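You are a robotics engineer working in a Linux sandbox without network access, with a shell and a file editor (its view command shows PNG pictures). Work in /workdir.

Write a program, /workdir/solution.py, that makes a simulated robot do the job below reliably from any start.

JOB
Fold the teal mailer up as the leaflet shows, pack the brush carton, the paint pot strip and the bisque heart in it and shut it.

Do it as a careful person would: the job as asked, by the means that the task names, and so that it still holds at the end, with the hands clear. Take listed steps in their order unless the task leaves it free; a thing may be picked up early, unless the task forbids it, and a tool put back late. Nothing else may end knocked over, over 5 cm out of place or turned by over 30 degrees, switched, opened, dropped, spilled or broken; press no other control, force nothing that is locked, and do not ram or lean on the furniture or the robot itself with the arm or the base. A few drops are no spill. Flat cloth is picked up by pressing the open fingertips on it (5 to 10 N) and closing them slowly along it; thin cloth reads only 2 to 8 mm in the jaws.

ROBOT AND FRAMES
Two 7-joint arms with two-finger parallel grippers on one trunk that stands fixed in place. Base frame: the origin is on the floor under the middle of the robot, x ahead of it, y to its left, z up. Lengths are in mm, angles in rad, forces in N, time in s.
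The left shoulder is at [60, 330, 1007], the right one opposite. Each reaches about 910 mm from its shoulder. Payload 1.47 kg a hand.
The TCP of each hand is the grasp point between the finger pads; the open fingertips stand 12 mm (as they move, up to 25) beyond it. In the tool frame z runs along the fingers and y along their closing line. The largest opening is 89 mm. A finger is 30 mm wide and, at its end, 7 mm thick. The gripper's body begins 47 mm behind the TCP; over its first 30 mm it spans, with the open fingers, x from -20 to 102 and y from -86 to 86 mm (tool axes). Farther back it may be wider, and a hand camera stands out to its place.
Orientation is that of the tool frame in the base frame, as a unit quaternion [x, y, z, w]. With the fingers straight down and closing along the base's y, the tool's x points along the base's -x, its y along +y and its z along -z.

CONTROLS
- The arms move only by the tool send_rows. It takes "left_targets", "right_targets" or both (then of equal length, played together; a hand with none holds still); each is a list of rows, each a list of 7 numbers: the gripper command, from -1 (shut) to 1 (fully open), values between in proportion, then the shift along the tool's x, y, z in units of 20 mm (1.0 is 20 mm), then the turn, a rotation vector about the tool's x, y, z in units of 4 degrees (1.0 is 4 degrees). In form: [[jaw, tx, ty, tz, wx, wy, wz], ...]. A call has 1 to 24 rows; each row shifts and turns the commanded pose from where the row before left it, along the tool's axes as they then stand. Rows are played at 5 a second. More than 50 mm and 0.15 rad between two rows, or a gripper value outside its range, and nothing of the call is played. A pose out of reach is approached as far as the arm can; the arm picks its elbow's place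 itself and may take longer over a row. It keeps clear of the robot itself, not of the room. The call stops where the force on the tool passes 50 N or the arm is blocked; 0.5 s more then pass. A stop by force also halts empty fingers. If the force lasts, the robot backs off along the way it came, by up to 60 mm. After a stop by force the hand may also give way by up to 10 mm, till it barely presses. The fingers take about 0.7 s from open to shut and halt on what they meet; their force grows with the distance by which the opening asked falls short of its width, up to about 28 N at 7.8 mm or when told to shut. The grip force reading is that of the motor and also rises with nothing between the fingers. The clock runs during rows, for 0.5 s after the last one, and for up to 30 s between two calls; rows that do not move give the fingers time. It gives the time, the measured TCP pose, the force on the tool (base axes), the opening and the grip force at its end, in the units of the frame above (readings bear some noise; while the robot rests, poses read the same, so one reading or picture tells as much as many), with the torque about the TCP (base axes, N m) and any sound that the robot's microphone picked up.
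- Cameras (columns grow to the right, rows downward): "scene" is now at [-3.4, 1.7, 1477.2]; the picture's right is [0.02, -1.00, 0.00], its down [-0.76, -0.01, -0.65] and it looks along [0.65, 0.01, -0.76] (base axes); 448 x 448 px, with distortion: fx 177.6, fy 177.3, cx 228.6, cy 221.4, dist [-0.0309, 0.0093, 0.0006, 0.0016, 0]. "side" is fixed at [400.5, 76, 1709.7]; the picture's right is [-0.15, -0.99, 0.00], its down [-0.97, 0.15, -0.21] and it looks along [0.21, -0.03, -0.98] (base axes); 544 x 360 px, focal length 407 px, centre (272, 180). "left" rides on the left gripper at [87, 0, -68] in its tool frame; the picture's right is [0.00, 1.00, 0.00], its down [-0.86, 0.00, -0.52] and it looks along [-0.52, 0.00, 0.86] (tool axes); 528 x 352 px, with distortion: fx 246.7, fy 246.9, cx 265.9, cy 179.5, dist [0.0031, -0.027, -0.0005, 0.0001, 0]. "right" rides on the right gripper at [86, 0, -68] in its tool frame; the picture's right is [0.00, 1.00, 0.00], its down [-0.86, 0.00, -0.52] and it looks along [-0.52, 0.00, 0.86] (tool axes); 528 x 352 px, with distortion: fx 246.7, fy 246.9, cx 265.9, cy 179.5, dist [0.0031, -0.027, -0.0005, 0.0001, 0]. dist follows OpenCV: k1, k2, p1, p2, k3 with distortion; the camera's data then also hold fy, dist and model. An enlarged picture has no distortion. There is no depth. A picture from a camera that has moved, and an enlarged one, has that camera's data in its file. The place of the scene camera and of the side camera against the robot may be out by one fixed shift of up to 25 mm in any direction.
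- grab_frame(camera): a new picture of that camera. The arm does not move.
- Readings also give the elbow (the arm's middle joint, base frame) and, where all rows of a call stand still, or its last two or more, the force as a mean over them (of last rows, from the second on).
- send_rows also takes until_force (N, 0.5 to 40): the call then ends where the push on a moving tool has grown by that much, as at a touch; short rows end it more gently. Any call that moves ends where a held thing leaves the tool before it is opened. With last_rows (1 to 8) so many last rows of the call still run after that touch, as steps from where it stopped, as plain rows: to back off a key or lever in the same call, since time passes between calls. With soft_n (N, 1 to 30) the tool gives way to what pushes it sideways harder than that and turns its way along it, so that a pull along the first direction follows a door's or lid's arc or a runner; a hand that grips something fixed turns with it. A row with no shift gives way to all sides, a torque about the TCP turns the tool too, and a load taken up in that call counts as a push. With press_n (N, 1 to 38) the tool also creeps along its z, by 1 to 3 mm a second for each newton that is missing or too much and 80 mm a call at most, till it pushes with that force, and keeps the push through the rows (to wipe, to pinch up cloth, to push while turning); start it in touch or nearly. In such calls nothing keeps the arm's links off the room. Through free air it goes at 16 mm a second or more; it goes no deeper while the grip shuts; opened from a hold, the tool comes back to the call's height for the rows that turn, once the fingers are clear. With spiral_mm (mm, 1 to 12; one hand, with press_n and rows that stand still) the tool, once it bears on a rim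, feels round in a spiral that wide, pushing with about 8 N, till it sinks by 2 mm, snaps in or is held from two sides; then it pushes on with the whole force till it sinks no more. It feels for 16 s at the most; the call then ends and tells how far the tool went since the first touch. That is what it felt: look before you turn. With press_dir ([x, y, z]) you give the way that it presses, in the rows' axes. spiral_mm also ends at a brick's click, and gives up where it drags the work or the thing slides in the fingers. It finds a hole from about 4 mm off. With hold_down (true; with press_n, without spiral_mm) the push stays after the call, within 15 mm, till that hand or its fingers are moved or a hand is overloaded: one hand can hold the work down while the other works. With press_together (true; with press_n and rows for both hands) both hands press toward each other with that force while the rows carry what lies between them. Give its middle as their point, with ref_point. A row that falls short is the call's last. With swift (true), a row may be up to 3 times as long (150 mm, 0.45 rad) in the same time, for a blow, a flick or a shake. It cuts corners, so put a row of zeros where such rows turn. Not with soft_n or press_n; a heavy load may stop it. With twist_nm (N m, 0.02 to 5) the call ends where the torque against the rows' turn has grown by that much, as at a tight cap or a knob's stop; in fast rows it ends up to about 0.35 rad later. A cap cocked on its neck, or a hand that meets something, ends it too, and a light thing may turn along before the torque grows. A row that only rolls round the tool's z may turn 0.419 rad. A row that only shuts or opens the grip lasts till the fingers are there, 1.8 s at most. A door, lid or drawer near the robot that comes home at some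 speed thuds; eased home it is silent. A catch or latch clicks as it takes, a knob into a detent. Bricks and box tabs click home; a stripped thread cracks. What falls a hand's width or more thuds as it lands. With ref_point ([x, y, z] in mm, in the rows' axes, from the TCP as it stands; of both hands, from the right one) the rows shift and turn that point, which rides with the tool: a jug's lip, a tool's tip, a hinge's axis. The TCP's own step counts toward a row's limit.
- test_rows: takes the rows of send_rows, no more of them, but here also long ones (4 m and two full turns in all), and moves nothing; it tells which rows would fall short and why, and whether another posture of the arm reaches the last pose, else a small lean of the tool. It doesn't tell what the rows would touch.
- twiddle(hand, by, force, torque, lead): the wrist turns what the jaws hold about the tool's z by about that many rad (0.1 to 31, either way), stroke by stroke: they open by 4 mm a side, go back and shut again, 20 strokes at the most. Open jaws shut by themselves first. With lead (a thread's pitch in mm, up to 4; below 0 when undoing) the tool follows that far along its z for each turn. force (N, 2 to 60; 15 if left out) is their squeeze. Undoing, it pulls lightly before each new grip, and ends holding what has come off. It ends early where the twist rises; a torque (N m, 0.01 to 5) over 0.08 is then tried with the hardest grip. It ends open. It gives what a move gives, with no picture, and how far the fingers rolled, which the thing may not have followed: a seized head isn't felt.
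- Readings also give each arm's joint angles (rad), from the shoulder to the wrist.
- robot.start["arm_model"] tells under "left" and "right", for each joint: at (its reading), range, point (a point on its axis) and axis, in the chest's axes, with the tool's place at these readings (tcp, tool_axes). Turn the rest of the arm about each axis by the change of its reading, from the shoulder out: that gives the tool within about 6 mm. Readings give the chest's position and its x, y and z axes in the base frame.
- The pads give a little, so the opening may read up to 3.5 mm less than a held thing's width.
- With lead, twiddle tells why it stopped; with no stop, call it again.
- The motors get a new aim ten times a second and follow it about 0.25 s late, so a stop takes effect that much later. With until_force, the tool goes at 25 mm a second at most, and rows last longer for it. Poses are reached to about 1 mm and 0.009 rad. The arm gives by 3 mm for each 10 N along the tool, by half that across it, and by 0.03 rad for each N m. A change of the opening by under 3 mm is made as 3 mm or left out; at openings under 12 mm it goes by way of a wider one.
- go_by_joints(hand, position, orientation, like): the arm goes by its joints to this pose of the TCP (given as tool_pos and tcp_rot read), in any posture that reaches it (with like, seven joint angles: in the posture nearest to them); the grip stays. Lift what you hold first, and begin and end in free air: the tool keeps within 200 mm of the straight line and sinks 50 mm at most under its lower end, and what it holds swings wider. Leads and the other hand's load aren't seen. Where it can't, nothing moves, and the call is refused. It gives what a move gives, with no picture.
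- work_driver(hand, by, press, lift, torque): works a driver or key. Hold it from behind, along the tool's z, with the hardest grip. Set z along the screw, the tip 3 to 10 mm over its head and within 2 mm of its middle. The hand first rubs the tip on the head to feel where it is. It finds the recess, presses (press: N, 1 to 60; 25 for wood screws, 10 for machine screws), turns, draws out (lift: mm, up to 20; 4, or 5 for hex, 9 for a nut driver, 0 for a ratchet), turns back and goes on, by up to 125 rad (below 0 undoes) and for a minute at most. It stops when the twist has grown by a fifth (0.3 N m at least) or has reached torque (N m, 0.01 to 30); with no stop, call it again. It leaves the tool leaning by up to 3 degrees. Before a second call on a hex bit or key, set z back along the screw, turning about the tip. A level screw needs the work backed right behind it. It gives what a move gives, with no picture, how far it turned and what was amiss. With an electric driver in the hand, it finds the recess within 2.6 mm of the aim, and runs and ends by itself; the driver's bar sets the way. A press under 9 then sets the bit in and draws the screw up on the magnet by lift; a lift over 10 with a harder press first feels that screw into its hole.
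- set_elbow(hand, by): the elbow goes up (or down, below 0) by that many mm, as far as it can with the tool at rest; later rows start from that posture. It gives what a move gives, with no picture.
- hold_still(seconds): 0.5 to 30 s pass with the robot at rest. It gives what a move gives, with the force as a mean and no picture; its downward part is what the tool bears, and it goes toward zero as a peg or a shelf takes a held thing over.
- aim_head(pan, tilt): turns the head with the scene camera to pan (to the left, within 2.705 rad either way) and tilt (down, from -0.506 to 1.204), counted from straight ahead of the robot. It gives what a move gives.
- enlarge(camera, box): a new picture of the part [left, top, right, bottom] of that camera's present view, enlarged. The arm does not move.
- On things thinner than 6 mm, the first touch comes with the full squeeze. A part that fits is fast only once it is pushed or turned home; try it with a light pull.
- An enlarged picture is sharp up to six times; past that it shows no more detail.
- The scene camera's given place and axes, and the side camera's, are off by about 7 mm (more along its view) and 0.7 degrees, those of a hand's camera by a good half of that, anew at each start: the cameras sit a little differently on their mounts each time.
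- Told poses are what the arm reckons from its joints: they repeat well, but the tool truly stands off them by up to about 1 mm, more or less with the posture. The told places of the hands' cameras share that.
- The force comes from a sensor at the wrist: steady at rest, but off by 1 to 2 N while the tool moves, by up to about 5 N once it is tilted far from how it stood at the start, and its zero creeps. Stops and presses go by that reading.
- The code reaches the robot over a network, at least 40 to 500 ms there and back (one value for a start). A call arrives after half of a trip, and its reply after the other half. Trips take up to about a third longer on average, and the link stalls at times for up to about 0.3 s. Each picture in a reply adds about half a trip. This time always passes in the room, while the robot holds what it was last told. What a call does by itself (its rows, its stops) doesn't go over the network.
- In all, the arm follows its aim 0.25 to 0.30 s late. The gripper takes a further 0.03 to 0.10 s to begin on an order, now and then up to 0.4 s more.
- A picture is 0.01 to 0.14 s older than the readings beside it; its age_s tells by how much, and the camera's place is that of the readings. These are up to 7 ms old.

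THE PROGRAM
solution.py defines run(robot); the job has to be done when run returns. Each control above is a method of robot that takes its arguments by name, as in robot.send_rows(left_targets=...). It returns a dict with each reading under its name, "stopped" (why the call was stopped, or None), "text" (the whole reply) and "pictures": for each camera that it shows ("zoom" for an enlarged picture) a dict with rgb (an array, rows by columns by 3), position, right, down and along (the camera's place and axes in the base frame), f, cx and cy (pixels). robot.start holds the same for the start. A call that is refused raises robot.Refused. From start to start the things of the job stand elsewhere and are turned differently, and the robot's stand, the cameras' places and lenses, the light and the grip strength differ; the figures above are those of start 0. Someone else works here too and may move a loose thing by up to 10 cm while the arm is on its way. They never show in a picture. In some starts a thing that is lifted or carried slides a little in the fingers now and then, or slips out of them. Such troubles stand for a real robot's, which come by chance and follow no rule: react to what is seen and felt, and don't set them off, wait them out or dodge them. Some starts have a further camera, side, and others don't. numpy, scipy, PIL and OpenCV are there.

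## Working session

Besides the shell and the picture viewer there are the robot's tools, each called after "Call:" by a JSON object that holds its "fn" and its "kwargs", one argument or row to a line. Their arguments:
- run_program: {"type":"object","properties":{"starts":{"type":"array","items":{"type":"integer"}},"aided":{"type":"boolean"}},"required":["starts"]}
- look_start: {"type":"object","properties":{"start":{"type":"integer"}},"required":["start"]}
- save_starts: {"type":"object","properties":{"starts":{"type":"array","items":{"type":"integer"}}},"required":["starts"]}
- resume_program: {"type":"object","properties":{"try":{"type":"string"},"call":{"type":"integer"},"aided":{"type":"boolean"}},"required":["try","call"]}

Start 0 reads:
time: 0.0
left_tool_pos: [430.9, 169.7, 1033.5]
left_tcp_rot: [0.0, 1.0, 0.0, 0.0]
left_force: [0.0, 0.0, 0.0]
left_wrist_torque: [0.0, 0.0, 0.0]
left_grip_width: 88.8
left_gripper_force: 0.0
left_joint angles: [0.689, -0.262, -0.25, 2.114, -0.066, 1.283, -2.674]
left_elbow: [48.0, 357.0, 1303.0]
right_tool_pos: [428.8, -174.1, 1026.0]
right_tcp_rot: [-0.001, 1.0, 0.0, 0.0]
right_force: [0.0, 0.0, 0.0]
right_wrist_torque: [0.0, 0.0, 0.0]
right_grip_width: 88.8
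right_gripper_force: 0.1
right_joint angles: [1.435, -0.442, -0.871, 2.129, -0.344, 1.323, -2.44]
right_elbow: [87.0, -428.8, 1286.0]
chest position: [0.1, -0.1, 1007.1]
chest axes: [[1.0, 0.0, 0.0], [0.0, 1.0, 0.0], [0.0, 0.0, 1.0]]
head pan, tilt: [0.017, 0.867]
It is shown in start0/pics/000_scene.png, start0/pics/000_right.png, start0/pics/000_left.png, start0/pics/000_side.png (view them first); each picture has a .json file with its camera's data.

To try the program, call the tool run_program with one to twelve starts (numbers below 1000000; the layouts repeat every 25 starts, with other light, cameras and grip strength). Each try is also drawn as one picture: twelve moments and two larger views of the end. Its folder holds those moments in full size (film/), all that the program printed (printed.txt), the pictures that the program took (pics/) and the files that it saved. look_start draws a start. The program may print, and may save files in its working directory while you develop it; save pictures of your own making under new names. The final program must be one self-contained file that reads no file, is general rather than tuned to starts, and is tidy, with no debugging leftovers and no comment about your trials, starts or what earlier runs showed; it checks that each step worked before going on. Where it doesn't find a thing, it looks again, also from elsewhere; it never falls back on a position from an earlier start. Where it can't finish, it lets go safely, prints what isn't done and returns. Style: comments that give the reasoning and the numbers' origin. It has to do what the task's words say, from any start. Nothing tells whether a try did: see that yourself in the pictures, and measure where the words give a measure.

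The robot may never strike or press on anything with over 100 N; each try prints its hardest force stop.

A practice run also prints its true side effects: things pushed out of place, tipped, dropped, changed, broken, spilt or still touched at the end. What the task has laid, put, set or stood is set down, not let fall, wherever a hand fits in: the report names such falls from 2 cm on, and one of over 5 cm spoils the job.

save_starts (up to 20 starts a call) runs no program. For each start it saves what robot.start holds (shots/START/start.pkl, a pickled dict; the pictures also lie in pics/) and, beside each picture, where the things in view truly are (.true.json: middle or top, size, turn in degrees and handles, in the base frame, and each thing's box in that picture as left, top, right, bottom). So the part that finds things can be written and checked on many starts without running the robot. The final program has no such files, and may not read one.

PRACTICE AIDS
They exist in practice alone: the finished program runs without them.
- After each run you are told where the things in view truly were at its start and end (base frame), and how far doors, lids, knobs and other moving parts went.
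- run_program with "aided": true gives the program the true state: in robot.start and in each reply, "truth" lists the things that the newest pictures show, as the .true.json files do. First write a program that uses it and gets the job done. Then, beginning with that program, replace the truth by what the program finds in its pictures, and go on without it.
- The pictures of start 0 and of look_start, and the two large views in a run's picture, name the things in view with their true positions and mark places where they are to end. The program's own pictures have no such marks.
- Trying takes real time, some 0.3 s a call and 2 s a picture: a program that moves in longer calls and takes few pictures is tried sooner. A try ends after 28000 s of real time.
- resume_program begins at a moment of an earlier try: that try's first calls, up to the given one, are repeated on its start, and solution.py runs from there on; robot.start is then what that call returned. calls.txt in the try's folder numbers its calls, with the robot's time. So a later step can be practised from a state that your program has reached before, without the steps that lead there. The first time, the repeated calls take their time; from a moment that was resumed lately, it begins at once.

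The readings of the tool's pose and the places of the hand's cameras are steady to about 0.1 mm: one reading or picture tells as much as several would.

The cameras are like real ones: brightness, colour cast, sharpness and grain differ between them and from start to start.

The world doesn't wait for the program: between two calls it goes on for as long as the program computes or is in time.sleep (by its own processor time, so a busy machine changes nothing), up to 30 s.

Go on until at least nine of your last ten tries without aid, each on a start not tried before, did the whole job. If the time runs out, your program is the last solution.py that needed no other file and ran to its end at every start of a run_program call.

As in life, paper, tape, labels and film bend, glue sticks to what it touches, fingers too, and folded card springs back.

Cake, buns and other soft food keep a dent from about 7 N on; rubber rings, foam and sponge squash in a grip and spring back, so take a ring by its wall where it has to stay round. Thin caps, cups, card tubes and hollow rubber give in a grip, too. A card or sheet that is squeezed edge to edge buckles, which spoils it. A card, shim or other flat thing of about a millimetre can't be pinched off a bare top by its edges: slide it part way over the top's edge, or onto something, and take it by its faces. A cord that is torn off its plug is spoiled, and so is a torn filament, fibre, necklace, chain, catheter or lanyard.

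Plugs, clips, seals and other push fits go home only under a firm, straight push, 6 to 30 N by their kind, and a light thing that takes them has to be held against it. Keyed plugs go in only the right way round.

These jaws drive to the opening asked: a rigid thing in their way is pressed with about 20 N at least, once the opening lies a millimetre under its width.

```bash
cd /workdir; ls -laR . | head -50; cat start0/pics/*.json; nproc; free -g; python3 -V; pip list 2>/dev/null | head -60
```

```text
.:
total 16
drwxr-xr-x  4 agent agent 4096 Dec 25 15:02 .
drwxr-xr-x 22 root  root  4096 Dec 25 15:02 ..
drwxr-xr-x  2 agent agent 4096 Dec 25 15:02 pics
drwxr-xr-x  3 agent agent 4096 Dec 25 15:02 start0

./pics:
total 8
drwxr-xr-x 2 agent agent 4096 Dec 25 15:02 .
drwxr-xr-x 4 agent agent 4096 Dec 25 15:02 ..

./start0:
total 12
drwxr-xr-x 3 agent agent 4096 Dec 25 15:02 .
drwxr-xr-x 4 agent agent 4096 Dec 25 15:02 ..
drwxr-xr-x 2 agent agent 4096 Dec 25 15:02 pics

./start0/pics:
total 1144
drwxr-xr-x 2 agent agent   4096 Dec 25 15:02 .
drwxr-xr-x 3 agent agent   4096 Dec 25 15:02 ..
-rw-r--r-- 1 agent agent    271 Jan  1  1970 000_left.json
-rw-r--r-- 1 agent agent 287524 Jan  1  1970 000_left.png
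-rw-r--r-- 1 agent agent    271 Jan  1  1970 000_right.json
-rw-r--r-- 1 agent agent 310251 Jan  1  1970 000_right.png
-rw-r--r-- 1 agent agent    271 Jan  1  1970 000_scene.json
-rw-r--r-- 1 agent agent 263404 Jan  1  1970 000_scene.png
-rw-r--r-- 1 agent agent    195 Jan  1  1970 000_side.json
-rw-r--r-- 1 agent agent 277825 Jan  1  1970 000_side.png
{"position": [344.0, 170.5, 1100.6], "right": [0.0001, 1.0, 0.0007], "down": [0.8555, -0.0005, 0.5178], "along": [0.5178, 0.0006, -0.8555], "f": 246.7, "cx": 265.9, "cy": 179.5, "fy": 246.9, "dist": [0.0031, -0.027, -0.0005, 0.0001, 0], "model": "radial", "age_s": 0.078}{"position": [341.8, -174.1, 1093.5], "right": [-0.0006, 1.0, 0.0008], "down": [0.8562, 0.0001, 0.5168], "along": [0.5168, 0.001, -0.8562], "f": 246.7, "cx": 265.9, "cy": 179.5, "fy": 246.9, "dist": [0.0031, -0.027, -0.0005, 0.0001, 0], "model": "radial", "age_s": 0.068}{"position": [-3.4, 1.7, 1477.2], "right": [0.0179, -0.9998, 0.0], "down": [-0.7628, -0.0137, -0.6465], "along": [0.6464, 0.0116, -0.7629], "f": 177.6, "cx": 228.6, "cy": 221.4, "fy": 177.3, "dist": [-0.0309, 0.0093, 0.0006, 0.0016, 0], "model": "radial", "age_s": 0.084}{"position": [400.5, 76.0, 1709.7], "right": [-0.1529, -0.9882, 0.0], "down": [-0.9656, 0.1494, -0.2131], "along": [0.2106, -0.0326, -0.977], "f": 407.3, "cx": 272.0, "cy": 180.0, "age_s": 0.073}2
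               total        used        free      shared  buff/cache   available
Mem:               3           0           3           0           0           3
Swap:              0           0           0
Python 3.13.15
```

View /workdir/start0/pics/000_scene.png

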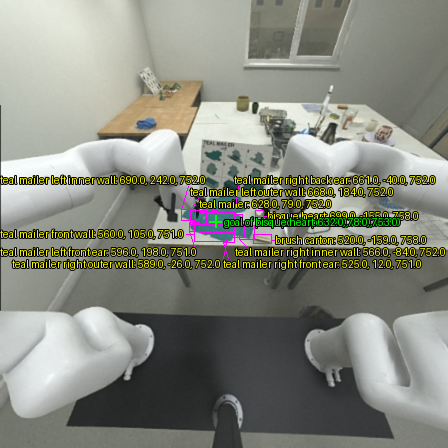

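View /workdir/start0/pics/000_right.png

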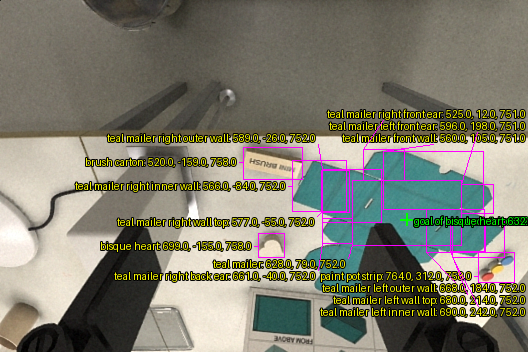

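View /workdir/start0/pics/000_left.png

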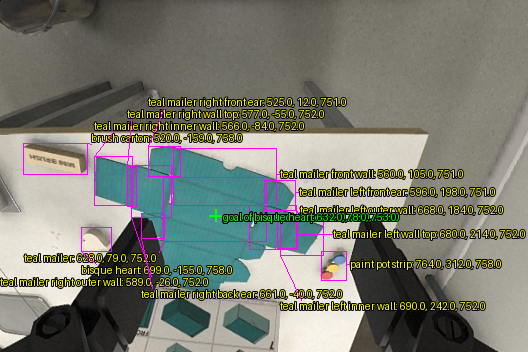

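View /workdir/start0/pics/000_side.png

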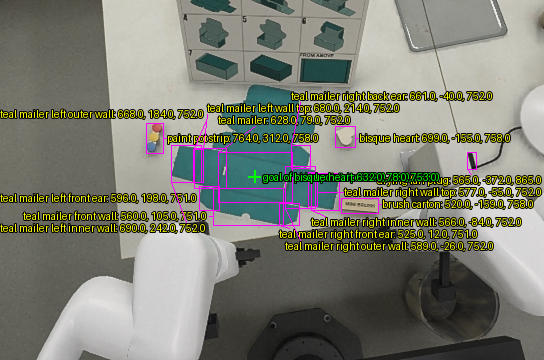

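Call:
{"fn": "save_starts", "kwargs": {
  "starts": [0,1,2,3,4,5,6,7,8,9,10,11,12,13,14,15,16,17,18,19]
}}

```text
shots/0: start.pkl, pics/000_scene.true.json, pics/000_right.true.json, pics/000_left.true.json, pics/000_side.true.json
shots/1: start.pkl, pics/000_scene.true.json, pics/000_right.true.json, pics/000_left.true.json, pics/000_side.true.json
shots/2: start.pkl, pics/000_scene.true.json, pics/000_right.true.json, pics/000_left.true.json, pics/000_side.true.json
shots/3: start.pkl, pics/000_scene.true.json, pics/000_right.true.json, pics/000_left.true.json, pics/000_side.true.json
shots/4: start.pkl, pics/000_scene.true.json, pics/000_right.true.json, pics/000_left.true.json, pics/000_side.true.json
shots/5: start.pkl, pics/000_scene.true.json, pics/000_right.true.json, pics/000_left.true.json, pics/000_side.true.json
shots/6: start.pkl, pics/000_scene.true.json, pics/000_right.true.json, pics/000_left.true.json, pics/000_side.true.json
shots/7: start.pkl, pics/000_scene.true.json, pics/000_right.true.json, pics/000_left.true.json, pics/000_side.true.json
shots/8: start.pkl, pics/000_scene.true.json, pics/000_right.true.json, pics/000_left.true.json, pics/000_side.true.json
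shots/9: start.pkl, pics/000_scene.true.json, pics/000_right.true.json, pics/000_left.true.json, pics/000_side.true.json
shots/10: start.pkl, pics/000_scene.true.json, pics/000_right.true.json, pics/000_left.true.json, pics/000_side.true.json
shots/11: start.pkl, pics/000_scene.true.json, pics/000_right.true.json, pics/000_left.true.json, pics/000_side.true.json
shots/12: start.pkl, pics/000_scene.true.json, pics/000_right.true.json, pics/000_left.true.json, pics/000_side.true.json
shots/13: start.pkl, pics/000_scene.true.json, pics/000_right.true.json, pics/000_left.true.json, pics/000_side.true.json
shots/14: start.pkl, pics/000_scene.true.json, pics/000_right.true.json, pics/000_left.true.json, pics/000_side.true.json
shots/15: start.pkl, pics/000_scene.true.json, pics/000_right.true.json, pics/000_left.true.json, pics/000_side.true.json
shots/16: start.pkl, pics/000_scene.true.json, pics/000_right.true.json, pics/000_left.true.json, pics/000_side.true.json
shots/17: start.pkl, pics/000_scene.true.json, pics/000_right.true.json, pics/000_left.true.json, pics/000_side.true.json
shots/18: start.pkl, pics/000_scene.true.json, pics/000_right.true.json, pics/000_left.true.json, pics/000_side.true.json
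shots/19: start.pkl, pics/000_scene.true.json, pics/000_right.true.json, pics/000_left.true.json, pics/000_side.true.json
```

Call:
{"fn": "save_starts", "kwargs": {
  "starts": [20,21,22,23,24]
}}

```text
shots/20: start.pkl, pics/000_scene.true.json, pics/000_right.true.json, pics/000_left.true.json, pics/000_side.true.json
shots/21: start.pkl, pics/000_scene.true.json, pics/000_right.true.json, pics/000_left.true.json, pics/000_side.true.json
shots/22: start.pkl, pics/000_scene.true.json, pics/000_right.true.json, pics/000_left.true.json, pics/000_side.true.json
shots/23: start.pkl, pics/000_scene.true.json, pics/000_right.true.json, pics/000_left.true.json, pics/000_side.true.json
shots/24: start.pkl, pics/000_scene.true.json, pics/000_right.true.json, pics/000_left.true.json, pics/000_side.true.json
```

```bash
cd /workdir; ls shots/0 shots/0/pics; for c in scene left right side; do echo $c; cat shots/0/pics/000_$c.true.json; echo; done; python3 -c "
import pickle
d=pickle.load(open('shots/0/start.pkl','rb'))
for k,v in d.items():
    if k=='pictures':
        for c,p in v.items(): print(c,{a:(b if a!='rgb' else b.shape) for a,b in p.items()})
    else: print(k,repr(v))
"; python3 -c "import numpy,scipy,cv2,PIL;print(numpy.__version__,scipy.__version__,cv2.__version__,PIL.__version__)"; python3 -c "import matplotlib" ; python3 -c "import mujoco"
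```

```text
shots/0:
pics
start.pkl

shots/0/pics:
000_left.json
000_left.png
000_left.true.json
000_right.json
000_right.png
000_right.true.json
000_scene.json
000_scene.png
000_scene.true.json
000_side.json
000_side.png
000_side.true.json
scene
{"time_s": 0.0, "things": [{"name": "teal mailer", "centre": [628.0, 79.0, 752.0], "size": [166.0, 91.0, 3.0], "yaw": -111.0, "tilt": 0, "foot_top_z": [750.0, 753.0], "box": [199, 212, 234, 232]}, {"name": "brush carton", "centre": [520.0, -159.0, 758.0], "size": [85.0, 28.0, 16.0], "yaw": -104.0, "tilt": 0, "foot_top_z": [750.0, 766.0], "box": [253, 234, 271, 243]}, {"name": "teal mailer inside", "top": [632.0, 78.0, 753.0], "size": [122.0, 64.0], "yaw": -111.0}, {"name": "paint pot strip", "centre": [764.0, 312.0, 758.0], "size": [76.0, 24.0, 16.0], "yaw": 158.0, "tilt": 0, "foot_top_z": [750.0, 766.0]}, {"name": "bisque heart", "centre": [699.0, -155.0, 758.0], "size": [49.0, 45.0, 16.0], "yaw": 151.0, "tilt": 0, "foot_top_z": [750.0, 766.0], "box": [255, 210, 263, 217]}, {"name": "drying fan plug", "centre": [565.0, -372.0, 865.0], "size": [36.0, 40.0, 43.0], "yaw": 0.0, "tilt": 90, "foot_top_z": [845.0, 885.0]}, {"name": "teal mailer front wall", "centre": [560.0, 105.0, 751.0], "moves": "turns", "axis": [0.35, 0.93, 0.0], "pivot": [586.0, 95.0, 752.0], "now": 0.0, "shut_open": [90.0, 0.0], "box": [194, 224, 227, 241]}, {"name": "teal mailer right inner wall", "centre": [566.0, -84.0, 752.0], "handles": [[559.0, -103.0, 752.0]], "moves": "turns", "axis": [-0.93, 0.35, 0.0], "pivot": [576.0, -58.0, 752.0], "now": -0.0, "shut_open": [90.0, 0.0], "box": [239, 225, 254, 239]}, {"name": "teal mailer left front ear", "centre": [596.0, 198.0, 751.0], "handles": [[604.0, 209.0, 751.0]], "moves": "turns", "axis": [0.93, -0.35, 0.0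], "pivot": [587.0, 180.0, 751.0], "now": -0.0, "shut_open": [90.0, 0.0], "box": [189, 222, 199, 231]}, {"name": "teal mailer right wall top", "centre": [577.0, -55.0, 752.0], "moves": "turns", "axis": [-0.93, 0.35, 0.0], "pivot": [579.0, -52.0, 752.0], "now": -0.0, "shut_open": [90.0, 0.0]}, {"name": "teal mailer right front ear", "centre": [525.0, 12.0, 751.0], "handles": [[524.0, -3.0, 752.0]], "moves": "turns", "axis": [-0.93, 0.35, 0.0], "pivot": [530.0, 31.0, 751.0], "now": 0.0, "shut_open": [90.0, 0.0], "box": [223, 233, 234, 242]}, {"name": "teal mailer right outer wall", "centre": [589.0, -26.0, 752.0], "moves": "turns", "axis": [-0.93, 0.35, 0.0], "pivot": [599.0, 1.0, 752.0], "now": 0.0, "shut_open": [90.0, 0.0], "box": [227, 221, 244, 237]}, {"name": "teal mailer left outer wall", "centre": [668.0, 184.0, 752.0], "moves": "turns", "axis": [0.93, -0.35, 0.0], "pivot": [658.0, 157.0, 752.0], "now": 0.0, "shut_open": [90.0, 0.0], "box": [190, 210, 206, 224]}, {"name": "teal mailer left wall top", "centre": [680.0, 214.0, 752.0], "moves": "turns", "axis": [0.93, -0.35, 0.0], "pivot": [678.0, 210.0, 752.0], "now": 0.0, "shut_open": [90.0, 0.0]}, {"name": "teal mailer right back ear", "centre": [661.0, -40.0, 752.0], "handles": [[652.0, -51.0, 752.0]], "moves": "turns", "axis": [-0.93, 0.35, 0.0], "pivot": [670.0, -22.0, 752.0], "now": 0.0, "shut_open": [90.0, 0.0], "box": [234, 214, 242, 222]}, {"name": "teal mailer left inner wall", "centre": [690.0, 242.0, 752.0], "handles": [[698.0, 262.0, 752.0]], "moves": "turns", "axis": [0.93, -0.35, 0.0], "pivot": [681.0, 217.0, 752.0], "now": 0.0, "shut_open": [90.0, 0.0], "box": [181, 209, 195, 220]}]}
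left
{"time_s": 0.0, "things": [{"name": "teal mailer", "centre": [628.0, 79.0, 752.0], "size": [166.0, 91.0, 3.0], "yaw": -111.0, "tilt": 0, "foot_top_z": [750.0, 753.0], "box": [163, 177, 266, 241]}, {"name": "brush carton", "centre": [520.0, -159.0, 758.0], "size": [85.0, 28.0, 16.0], "yaw": -104.0, "tilt": 0, "foot_top_z": [750.0, 766.0], "box": [23, 143, 87, 174]}, {"name": "teal mailer inside", "top": [632.0, 78.0, 753.0], "size": [122.0, 64.0], "yaw": -111.0}, {"name": "paint pot strip", "centre": [764.0, 312.0, 758.0], "size": [76.0, 24.0, 16.0], "yaw": 158.0, "tilt": 0, "foot_top_z": [750.0, 766.0], "box": [321, 251, 346, 280]}, {"name": "bisque heart", "centre": [699.0, -155.0, 758.0], "size": [49.0, 45.0, 16.0], "yaw": 151.0, "tilt": 0, "foot_top_z": [750.0, 766.0], "box": [81, 227, 111, 251]}, {"name": "drying fan plug", "centre": [565.0, -372.0, 865.0], "size": [36.0, 40.0, 43.0], "yaw": 0.0, "tilt": 90, "foot_top_z": [845.0, 885.0]}, {"name": "teal mailer front wall", "centre": [560.0, 105.0, 751.0], "moves": "turns", "axis": [0.35, 0.93, 0.0], "pivot": [586.0, 95.0, 752.0], "now": 0.0, "shut_open": [90.0, 0.0], "box": [173, 148, 276, 205]}, {"name": "teal mailer right inner wall", "centre": [566.0, -84.0, 752.0], "handles": [[559.0, -103.0, 752.0]], "moves": "turns", "axis": [-0.93, 0.35, 0.0], "pivot": [576.0, -58.0, 752.0], "now": -0.0, "shut_open": [90.0, 0.0], "box": [94, 156, 132, 205]}, {"name": "teal mailer left front ear", "centre": [596.0, 198.0, 751.0], "handles": [[604.0, 209.0, 751.0]], "moves": "turns", "axis": [0.93, -0.35, 0.0], "pivot": [587.0, 180.0, 751.0], "now": -0.0, "shut_open": [90.0, 0.0], "box": [264, 180, 295, 210]}, {"name": "teal mailer right wall top", "centre": [577.0, -55.0, 752.0], "moves": "turns", "axis": [-0.93, 0.35, 0.0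], "pivot": [579.0, -52.0, 752.0], "now": -0.0, "shut_open": [90.0, 0.0], "box": [127, 166, 136, 206]}, {"name": "teal mailer right front ear", "centre": [525.0, 12.0, 751.0], "handles": [[524.0, -3.0, 752.0]], "moves": "turns", "axis": [-0.93, 0.35, 0.0], "pivot": [530.0, 31.0, 751.0], "now": 0.0, "shut_open": [90.0, 0.0], "box": [148, 146, 180, 176]}, {"name": "teal mailer right outer wall", "centre": [589.0, -26.0, 752.0], "moves": "turns", "axis": [-0.93, 0.35, 0.0], "pivot": [599.0, 1.0, 752.0], "now": 0.0, "shut_open": [90.0, 0.0], "box": [131, 165, 171, 217]}, {"name": "teal mailer left outer wall", "centre": [668.0, 184.0, 752.0], "moves": "turns", "axis": [0.93, -0.35, 0.0], "pivot": [658.0, 157.0, 752.0], "now": 0.0, "shut_open": [90.0, 0.0], "box": [249, 205, 296, 249]}, {"name": "teal mailer left wall top", "centre": [680.0, 214.0, 752.0], "moves": "turns", "axis": [0.93, -0.35, 0.0], "pivot": [678.0, 210.0, 752.0], "now": 0.0, "shut_open": [90.0, 0.0], "box": [277, 216, 297, 248]}, {"name": "teal mailer right back ear", "centre": [661.0, -40.0, 752.0], "handles": [[652.0, -51.0, 752.0]], "moves": "turns", "axis": [-0.93, 0.35, 0.0], "pivot": [670.0, -22.0, 752.0], "now": 0.0, "shut_open": [90.0, 0.0], "box": [141, 213, 164, 238]}, {"name": "teal mailer left inner wall", "centre": [690.0, 242.0, 752.0], "handles": [[698.0, 262.0, 752.0]], "moves": "turns", "axis": [0.93, -0.35, 0.0], "pivot": [681.0, 217.0, 752.0], "now": 0.0, "shut_open": [90.0, 0.0], "box": [280, 217, 323, 255]}]}
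right
{"time_s": 0.0, "things": [{"name": "teal mailer", "centre": [628.0, 79.0, 752.0], "size": [166.0, 91.0, 3.0], "yaw": -111.0, "tilt": 0, "foot_top_z": [750.0, 753.0], "box": [352, 180, 461, 245]}, {"name": "brush carton", "centre": [520.0, -159.0, 758.0], "size": [85.0, 28.0, 16.0], "yaw": -104.0, "tilt": 0, "foot_top_z": [750.0, 766.0], "box": [243, 147, 302, 179]}, {"name": "teal mailer inside", "top": [632.0, 78.0, 753.0], "size": [122.0, 64.0], "yaw": -111.0}, {"name": "paint pot strip", "centre": [764.0, 312.0, 758.0], "size": [76.0, 24.0, 16.0], "yaw": 158.0, "tilt": 0, "foot_top_z": [750.0, 766.0], "box": [478, 252, 514, 282]}, {"name": "bisque heart", "centre": [699.0, -155.0, 758.0], "size": [49.0, 45.0, 16.0], "yaw": 151.0, "tilt": 0, "foot_top_z": [750.0, 766.0], "box": [258, 233, 284, 257]}, {"name": "drying fan plug", "centre": [565.0, -372.0, 865.0], "size": [36.0, 40.0, 43.0], "yaw": 0.0, "tilt": 90, "foot_top_z": [845.0, 885.0]}, {"name": "teal mailer front wall", "centre": [560.0, 105.0, 751.0], "moves": "turns", "axis": [0.35, 0.93, 0.0], "pivot": [586.0, 95.0, 752.0], "now": 0.0, "shut_open": [90.0, 0.0], "box": [383, 151, 483, 209]}, {"name": "teal mailer right inner wall", "centre": [566.0, -84.0, 752.0], "handles": [[559.0, -103.0, 752.0]], "moves": "turns", "axis": [-0.93, 0.35, 0.0], "pivot": [576.0, -58.0, 752.0], "now": -0.0, "shut_open": [90.0, 0.0], "box": [292, 160, 346, 211]}, {"name": "teal mailer left front ear", "centre": [596.0, 198.0, 751.0], "handles": [[604.0, 209.0, 751.0]], "moves": "turns", "axis": [0.93, -0.35, 0.0], "pivot": [587.0, 180.0, 751.0], "now": -0.0, "shut_open": [90.0, 0.0], "box": [461, 184, 493, 213]}, {"name": "teal mailer right wall top", "centre": [577.0, -55.0, 752.0], "moves": "turns", "axis": [-0.93, 0.35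, 0.0], "pivot": [579.0, -52.0, 752.0], "now": -0.0, "shut_open": [90.0, 0.0], "box": [321, 170, 349, 212]}, {"name": "teal mailer right front ear", "centre": [525.0, 12.0, 751.0], "handles": [[524.0, -3.0, 752.0]], "moves": "turns", "axis": [-0.93, 0.35, 0.0], "pivot": [530.0, 31.0, 751.0], "now": 0.0, "shut_open": [90.0, 0.0], "box": [363, 149, 404, 180]}, {"name": "teal mailer right outer wall", "centre": [589.0, -26.0, 752.0], "moves": "turns", "axis": [-0.93, 0.35, 0.0], "pivot": [599.0, 1.0, 752.0], "now": 0.0, "shut_open": [90.0, 0.0], "box": [322, 169, 381, 222]}, {"name": "teal mailer left outer wall", "centre": [668.0, 184.0, 752.0], "moves": "turns", "axis": [0.93, -0.35, 0.0], "pivot": [658.0, 157.0, 752.0], "now": 0.0, "shut_open": [90.0, 0.0], "box": [426, 209, 484, 252]}, {"name": "teal mailer left wall top", "centre": [680.0, 214.0, 752.0], "moves": "turns", "axis": [0.93, -0.35, 0.0], "pivot": [678.0, 210.0, 752.0], "now": 0.0, "shut_open": [90.0, 0.0], "box": [450, 220, 485, 251]}, {"name": "teal mailer right back ear", "centre": [661.0, -40.0, 752.0], "handles": [[652.0, -51.0, 752.0]], "moves": "turns", "axis": [-0.93, 0.35, 0.0], "pivot": [670.0, -22.0, 752.0], "now": 0.0, "shut_open": [90.0, 0.0], "box": [322, 218, 352, 243]}, {"name": "teal mailer left inner wall", "centre": [690.0, 242.0, 752.0], "handles": [[698.0, 262.0, 752.0]], "moves": "turns", "axis": [0.93, -0.35, 0.0], "pivot": [681.0, 217.0, 752.0], "now": 0.0, "shut_open": [90.0, 0.0], "box": [452, 219, 504, 257]}]}
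side
{"time_s": 0.0, "things": [{"name": "teal mailer", "centre": [628.0, 79.0, 752.0], "size": [166.0, 91.0, 3.0], "yaw": -111.0, "tilt": 0, "foot_top_z": [750.0, 753.0], "box": [218, 152, 292, 202]}, {"name": "brush carton", "centre": [520.0, -159.0, 758.0], "size": [85.0, 28.0, 16.0], "yaw": -104.0, "tilt": 0, "foot_top_z": [750.0, 766.0], "box": [341, 198, 378, 213]}, {"name": "teal mailer inside", "top": [632.0, 78.0, 753.0], "size": [122.0, 64.0], "yaw": -111.0}, {"name": "paint pot strip", "centre": [764.0, 312.0, 758.0], "size": [76.0, 24.0, 16.0], "yaw": 158.0, "tilt": 0, "foot_top_z": [750.0, 766.0], "box": [146, 123, 163, 153]}, {"name": "bisque heart", "centre": [699.0, -155.0, 758.0], "size": [49.0, 45.0, 16.0], "yaw": 151.0, "tilt": 0, "foot_top_z": [750.0, 766.0], "box": [335, 126, 355, 147]}, {"name": "drying fan plug", "centre": [565.0, -372.0, 865.0], "size": [36.0, 40.0, 43.0], "yaw": 0.0, "tilt": 90, "foot_top_z": [845.0, 885.0], "box": [467, 152, 476, 169]}, {"name": "teal mailer front wall", "centre": [560.0, 105.0, 751.0], "moves": "turns", "axis": [0.35, 0.93, 0.0], "pivot": [586.0, 95.0, 752.0], "now": 0.0, "shut_open": [90.0, 0.0], "box": [213, 188, 283, 225]}, {"name": "teal mailer right inner wall", "centre": [566.0, -84.0, 752.0], "handles": [[559.0, -103.0, 752.0]], "moves": "turns", "axis": [-0.93, 0.35, 0.0], "pivot": [576.0, -58.0, 752.0], "now": -0.0, "shut_open": [90.0, 0.0], "box": [311, 173, 339, 210]}, {"name": "teal mailer left front ear", "centre": [596.0, 198.0, 751.0], "handles": [[604.0, 209.0, 751.0]], "moves": "turns", "axis": [0.93, -0.35, 0.0], "pivot": [587.0, 180.0, 751.0], "now": -0.0, "shut_open": [90.0, 0.0], "box": [199, 186, 219, 210]}, {"name": "teal mailer right wall top", "centre": [577.0, -55.0, 752.0], "moves": "turns",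 "axis": [-0.93, 0.35, 0.0], "pivot": [579.0, -52.0, 752.0], "now": -0.0, "shut_open": [90.0, 0.0], "box": [308, 172, 317, 206]}, {"name": "teal mailer right front ear", "centre": [525.0, 12.0, 751.0], "handles": [[524.0, -3.0, 752.0]], "moves": "turns", "axis": [-0.93, 0.35, 0.0], "pivot": [530.0, 31.0, 751.0], "now": 0.0, "shut_open": [90.0, 0.0], "box": [279, 203, 299, 225]}, {"name": "teal mailer right outer wall", "centre": [589.0, -26.0, 752.0], "moves": "turns", "axis": [-0.93, 0.35, 0.0], "pivot": [599.0, 1.0, 752.0], "now": 0.0, "shut_open": [90.0, 0.0], "box": [285, 166, 315, 208]}, {"name": "teal mailer left outer wall", "centre": [668.0, 184.0, 752.0], "moves": "turns", "axis": [0.93, -0.35, 0.0], "pivot": [658.0, 157.0, 752.0], "now": 0.0, "shut_open": [90.0, 0.0], "box": [194, 148, 226, 188]}, {"name": "teal mailer left wall top", "centre": [680.0, 214.0, 752.0], "moves": "turns", "axis": [0.93, -0.35, 0.0], "pivot": [678.0, 210.0, 752.0], "now": 0.0, "shut_open": [90.0, 0.0], "box": [193, 149, 203, 182]}, {"name": "teal mailer right back ear", "centre": [661.0, -40.0, 752.0], "handles": [[652.0, -51.0, 752.0]], "moves": "turns", "axis": [-0.93, 0.35, 0.0], "pivot": [670.0, -22.0, 752.0], "now": 0.0, "shut_open": [90.0, 0.0], "box": [291, 145, 310, 168]}, {"name": "teal mailer left inner wall", "centre": [690.0, 242.0, 752.0], "handles": [[698.0, 262.0, 752.0]], "moves": "turns", "axis": [0.93, -0.35, 0.0], "pivot": [681.0, 217.0, 752.0], "now": 0.0, "shut_open": [90.0, 0.0], "box": [171, 145, 201, 182]}]}
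stopped None
text 'time: 0.0\nleft_tool_pos: [430.9, 169.7, 1033.5]\nleft_tcp_rot: [0.0, 1.0, 0.0, 0.0]\nleft_force: [0.0, 0.0, 0.0]\nleft_wrist_torque: [0.0, 0.0, 0.0]\nleft_grip_width: 88.8\nleft_gripper_force: 0.0\nleft_joint angles: [0.689, -0.262, -0.25, 2.114, -0.066, 1.283, -2.674]\nleft_elbow: [48.0, 357.0, 1303.0]\nright_tool_pos: [428.8, -174.1, 1026.0]\nright_tcp_rot: [-0.001, 1.0, 0.0, 0.0]\nright_force: [0.0, 0.0, 0.0]\nright_wrist_torque: [0.0, 0.0, 0.0]\nright_grip_width: 88.8\nright_gripper_force: 0.1\nright_joint angles: [1.435, -0.442, -0.871, 2.129, -0.344, 1.323, -2.44]\nright_elbow: [87.0, -428.8, 1286.0]\nchest position: [0.1, -0.1, 1007.1]\nchest axes: [[1.0, 0.0, 0.0], [0.0, 1.0, 0.0], [0.0, 0.0, 1.0]]\nhead pan, tilt: [0.017, 0.867]'
time 0.0
left_tool_pos [430.9, 169.7, 1033.5]
left_tcp_rot [0.0, 1.0, 0.0, 0.0]
left_force [0.0, 0.0, 0.0]
left_wrist_torque [0.0, 0.0, 0.0]
left_grip_width 88.8
left_gripper_force 0.0
left_joint angles [0.689, -0.262, -0.25, 2.114, -0.066, 1.283, -2.674]
left_elbow [48.0, 357.0, 1303.0]
right_tool_pos [428.8, -174.1, 1026.0]
right_tcp_rot [-0.001, 1.0, 0.0, 0.0]
right_force [0.0, 0.0, 0.0]
right_wrist_torque [0.0, 0.0, 0.0]
right_grip_width 88.8
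right_gripper_force 0.1
right_joint angles [1.435, -0.442, -0.871, 2.129, -0.344, 1.323, -2.44]
right_elbow [87.0, -428.8, 1286.0]
chest position [0.1, -0.1, 1007.1]
chest axes [[1.0, 0.0, 0.0], [0.0, 1.0, 0.0], [0.0, 0.0, 1.0]]
head pan, tilt [0.017, 0.867]
scene {'position': array([  -3.4,    1.7, 1477.2]), 'right': array([ 0.0179, -0.9998,  0.    ]), 'down': array([-0.7628, -0.0137, -0.6465]), 'along': array([ 0.6464,  0.0116, -0.7629]), 'f': 177.6, 'cx': 228.6, 'cy': 221.4, 'fy': 177.3, 'dist': array([-0.0309,  0.0093,  0.0006,  0.0016,  0.    ]), 'model': 'radial', 'age_s': 0.084, 'rgb': (448, 448, 3)}
right {'position': array([ 341.8, -174.1, 1093.5]), 'right': array([-6.e-04,  1.e+00,  8.e-04]), 'down': array([8.562e-01, 1.000e-04, 5.168e-01]), 'along': array([ 0.5168,  0.001 , -0.8562]), 'f': 246.7, 'cx': 265.9, 'cy': 179.5, 'fy': 246.9, 'dist': array([ 0.0031, -0.027 , -0.0005,  0.0001,  0.    ]), 'model': 'radial', 'age_s': 0.068, 'rgb': (352, 528, 3)}
left {'position': array([ 344. ,  170.5, 1100.6]), 'right': array([1.e-04, 1.e+00, 7.e-04]), 'down': array([ 8.555e-01, -5.000e-04,  5.178e-01]), 'along': array([ 5.178e-01,  6.000e-04, -8.555e-01]), 'f': 246.7, 'cx': 265.9, 'cy': 179.5, 'fy': 246.9, 'dist': array([ 0.0031, -0.027 , -0.0005,  0.0001,  0.    ]), 'model': 'radial', 'age_s': 0.078, 'rgb': (352, 528, 3)}
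side {'position': array([ 400.5,   76. , 1709.7]), 'right': array([-0.1529, -0.9882,  0.    ]), 'down': array([-0.9656,  0.1494, -0.2131]), 'along': array([ 0.2106, -0.0326, -0.977 ]), 'f': 407.3, 'cx': 272.0, 'cy': 180.0, 'age_s': 0.073, 'rgb': (360, 544, 3)}
arm_model {'left': {'at': [0.68871, -0.26215, -0.24906, 2.11342, -0.06685, 1.28264, -2.67454], 'range': [[-3.05433, 3.05433], [-2.02458, 2.05949], [-3.05433, 3.05433], [-0.05236, 3.15905], [-3.05433, 3.05433], [-1.65806, 3.10669], [-3.05433, 3.05433]], 'point': [[60.0, 330.0, 0.0], [60.0, 330.0, 0.0], [1.4, 378.2, 283.0], [47.5, 357.0, 296.2], [362.8, 204.0, 273.2], [362.8, 204.0, 273.2], [430.7, 169.8, 176.2]], 'axis': [[0.0, 0.0, -1.0], [0.6355, 0.7721, 0.0], [0.2001, -0.1647, -0.9658], [0.4321, 0.8996, -0.0639], [-0.8564, 0.4315, 0.2837], [0.45, 0.893, 0.0001], [-0.0005, 0.0001, 1.0]], 'slides': [False, False, False, False, False, False, False], 'tcp': [430.8, 169.7, 26.4], 'tool_axes': [[-1.0, -0.0004, -0.0005], [-0.0004, 1.0, -0.0001], [0.0005, -0.0001, -1.0]]}, 'right': {'at': [1.43536, -0.44209, -0.87057, 2.13017, -0.344, 1.32296, -2.4398], 'range': [[-3.05433, 3.05433], [-2.02458, 2.05949], [-3.05433, 3.05433], [-0.05236, 3.15905], [-3.05433, 3.05433], [-1.65806, 3.10669], [-3.05433, 3.05433]], 'point': [[60.0, -330.0, 0.0], [60.0, -330.0, 0.0], [43.1, -454.2, 264.8], [87.0, -429.3, 279.3], [370.9, -223.1, 265.8], [370.9, -223.1, 265.8], [428.8, -174.0, 168.7]], 'axis': [[0.0, 0.0, 1.0], [-0.9908, 0.1351, 0.0], [-0.0578, -0.4239, 0.9038], [-0.5452, 0.7718, 0.3272], [0.7395, 0.6266, -0.2459], [-0.6464, 0.763, 0.0003], [-0.0006, -0.0002, -1.0]], 'slides': [False, False, False, False, False, False, False], 'tcp': [428.7, -174.0, 18.9], 'tool_axes': [[-1.0, -0.0011, 0.0006], [-0.0011, 1.0, -0.0002], [-0.0006, -0.0002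, -1.0]]}}
2.3.5 1.16.1 4.12.0 12.3.0Traceback (most recent call last):
  File "<string>", line 1, in <module>
    import matplotlib
ModuleNotFoundError: No module named 'matplotlib'
```

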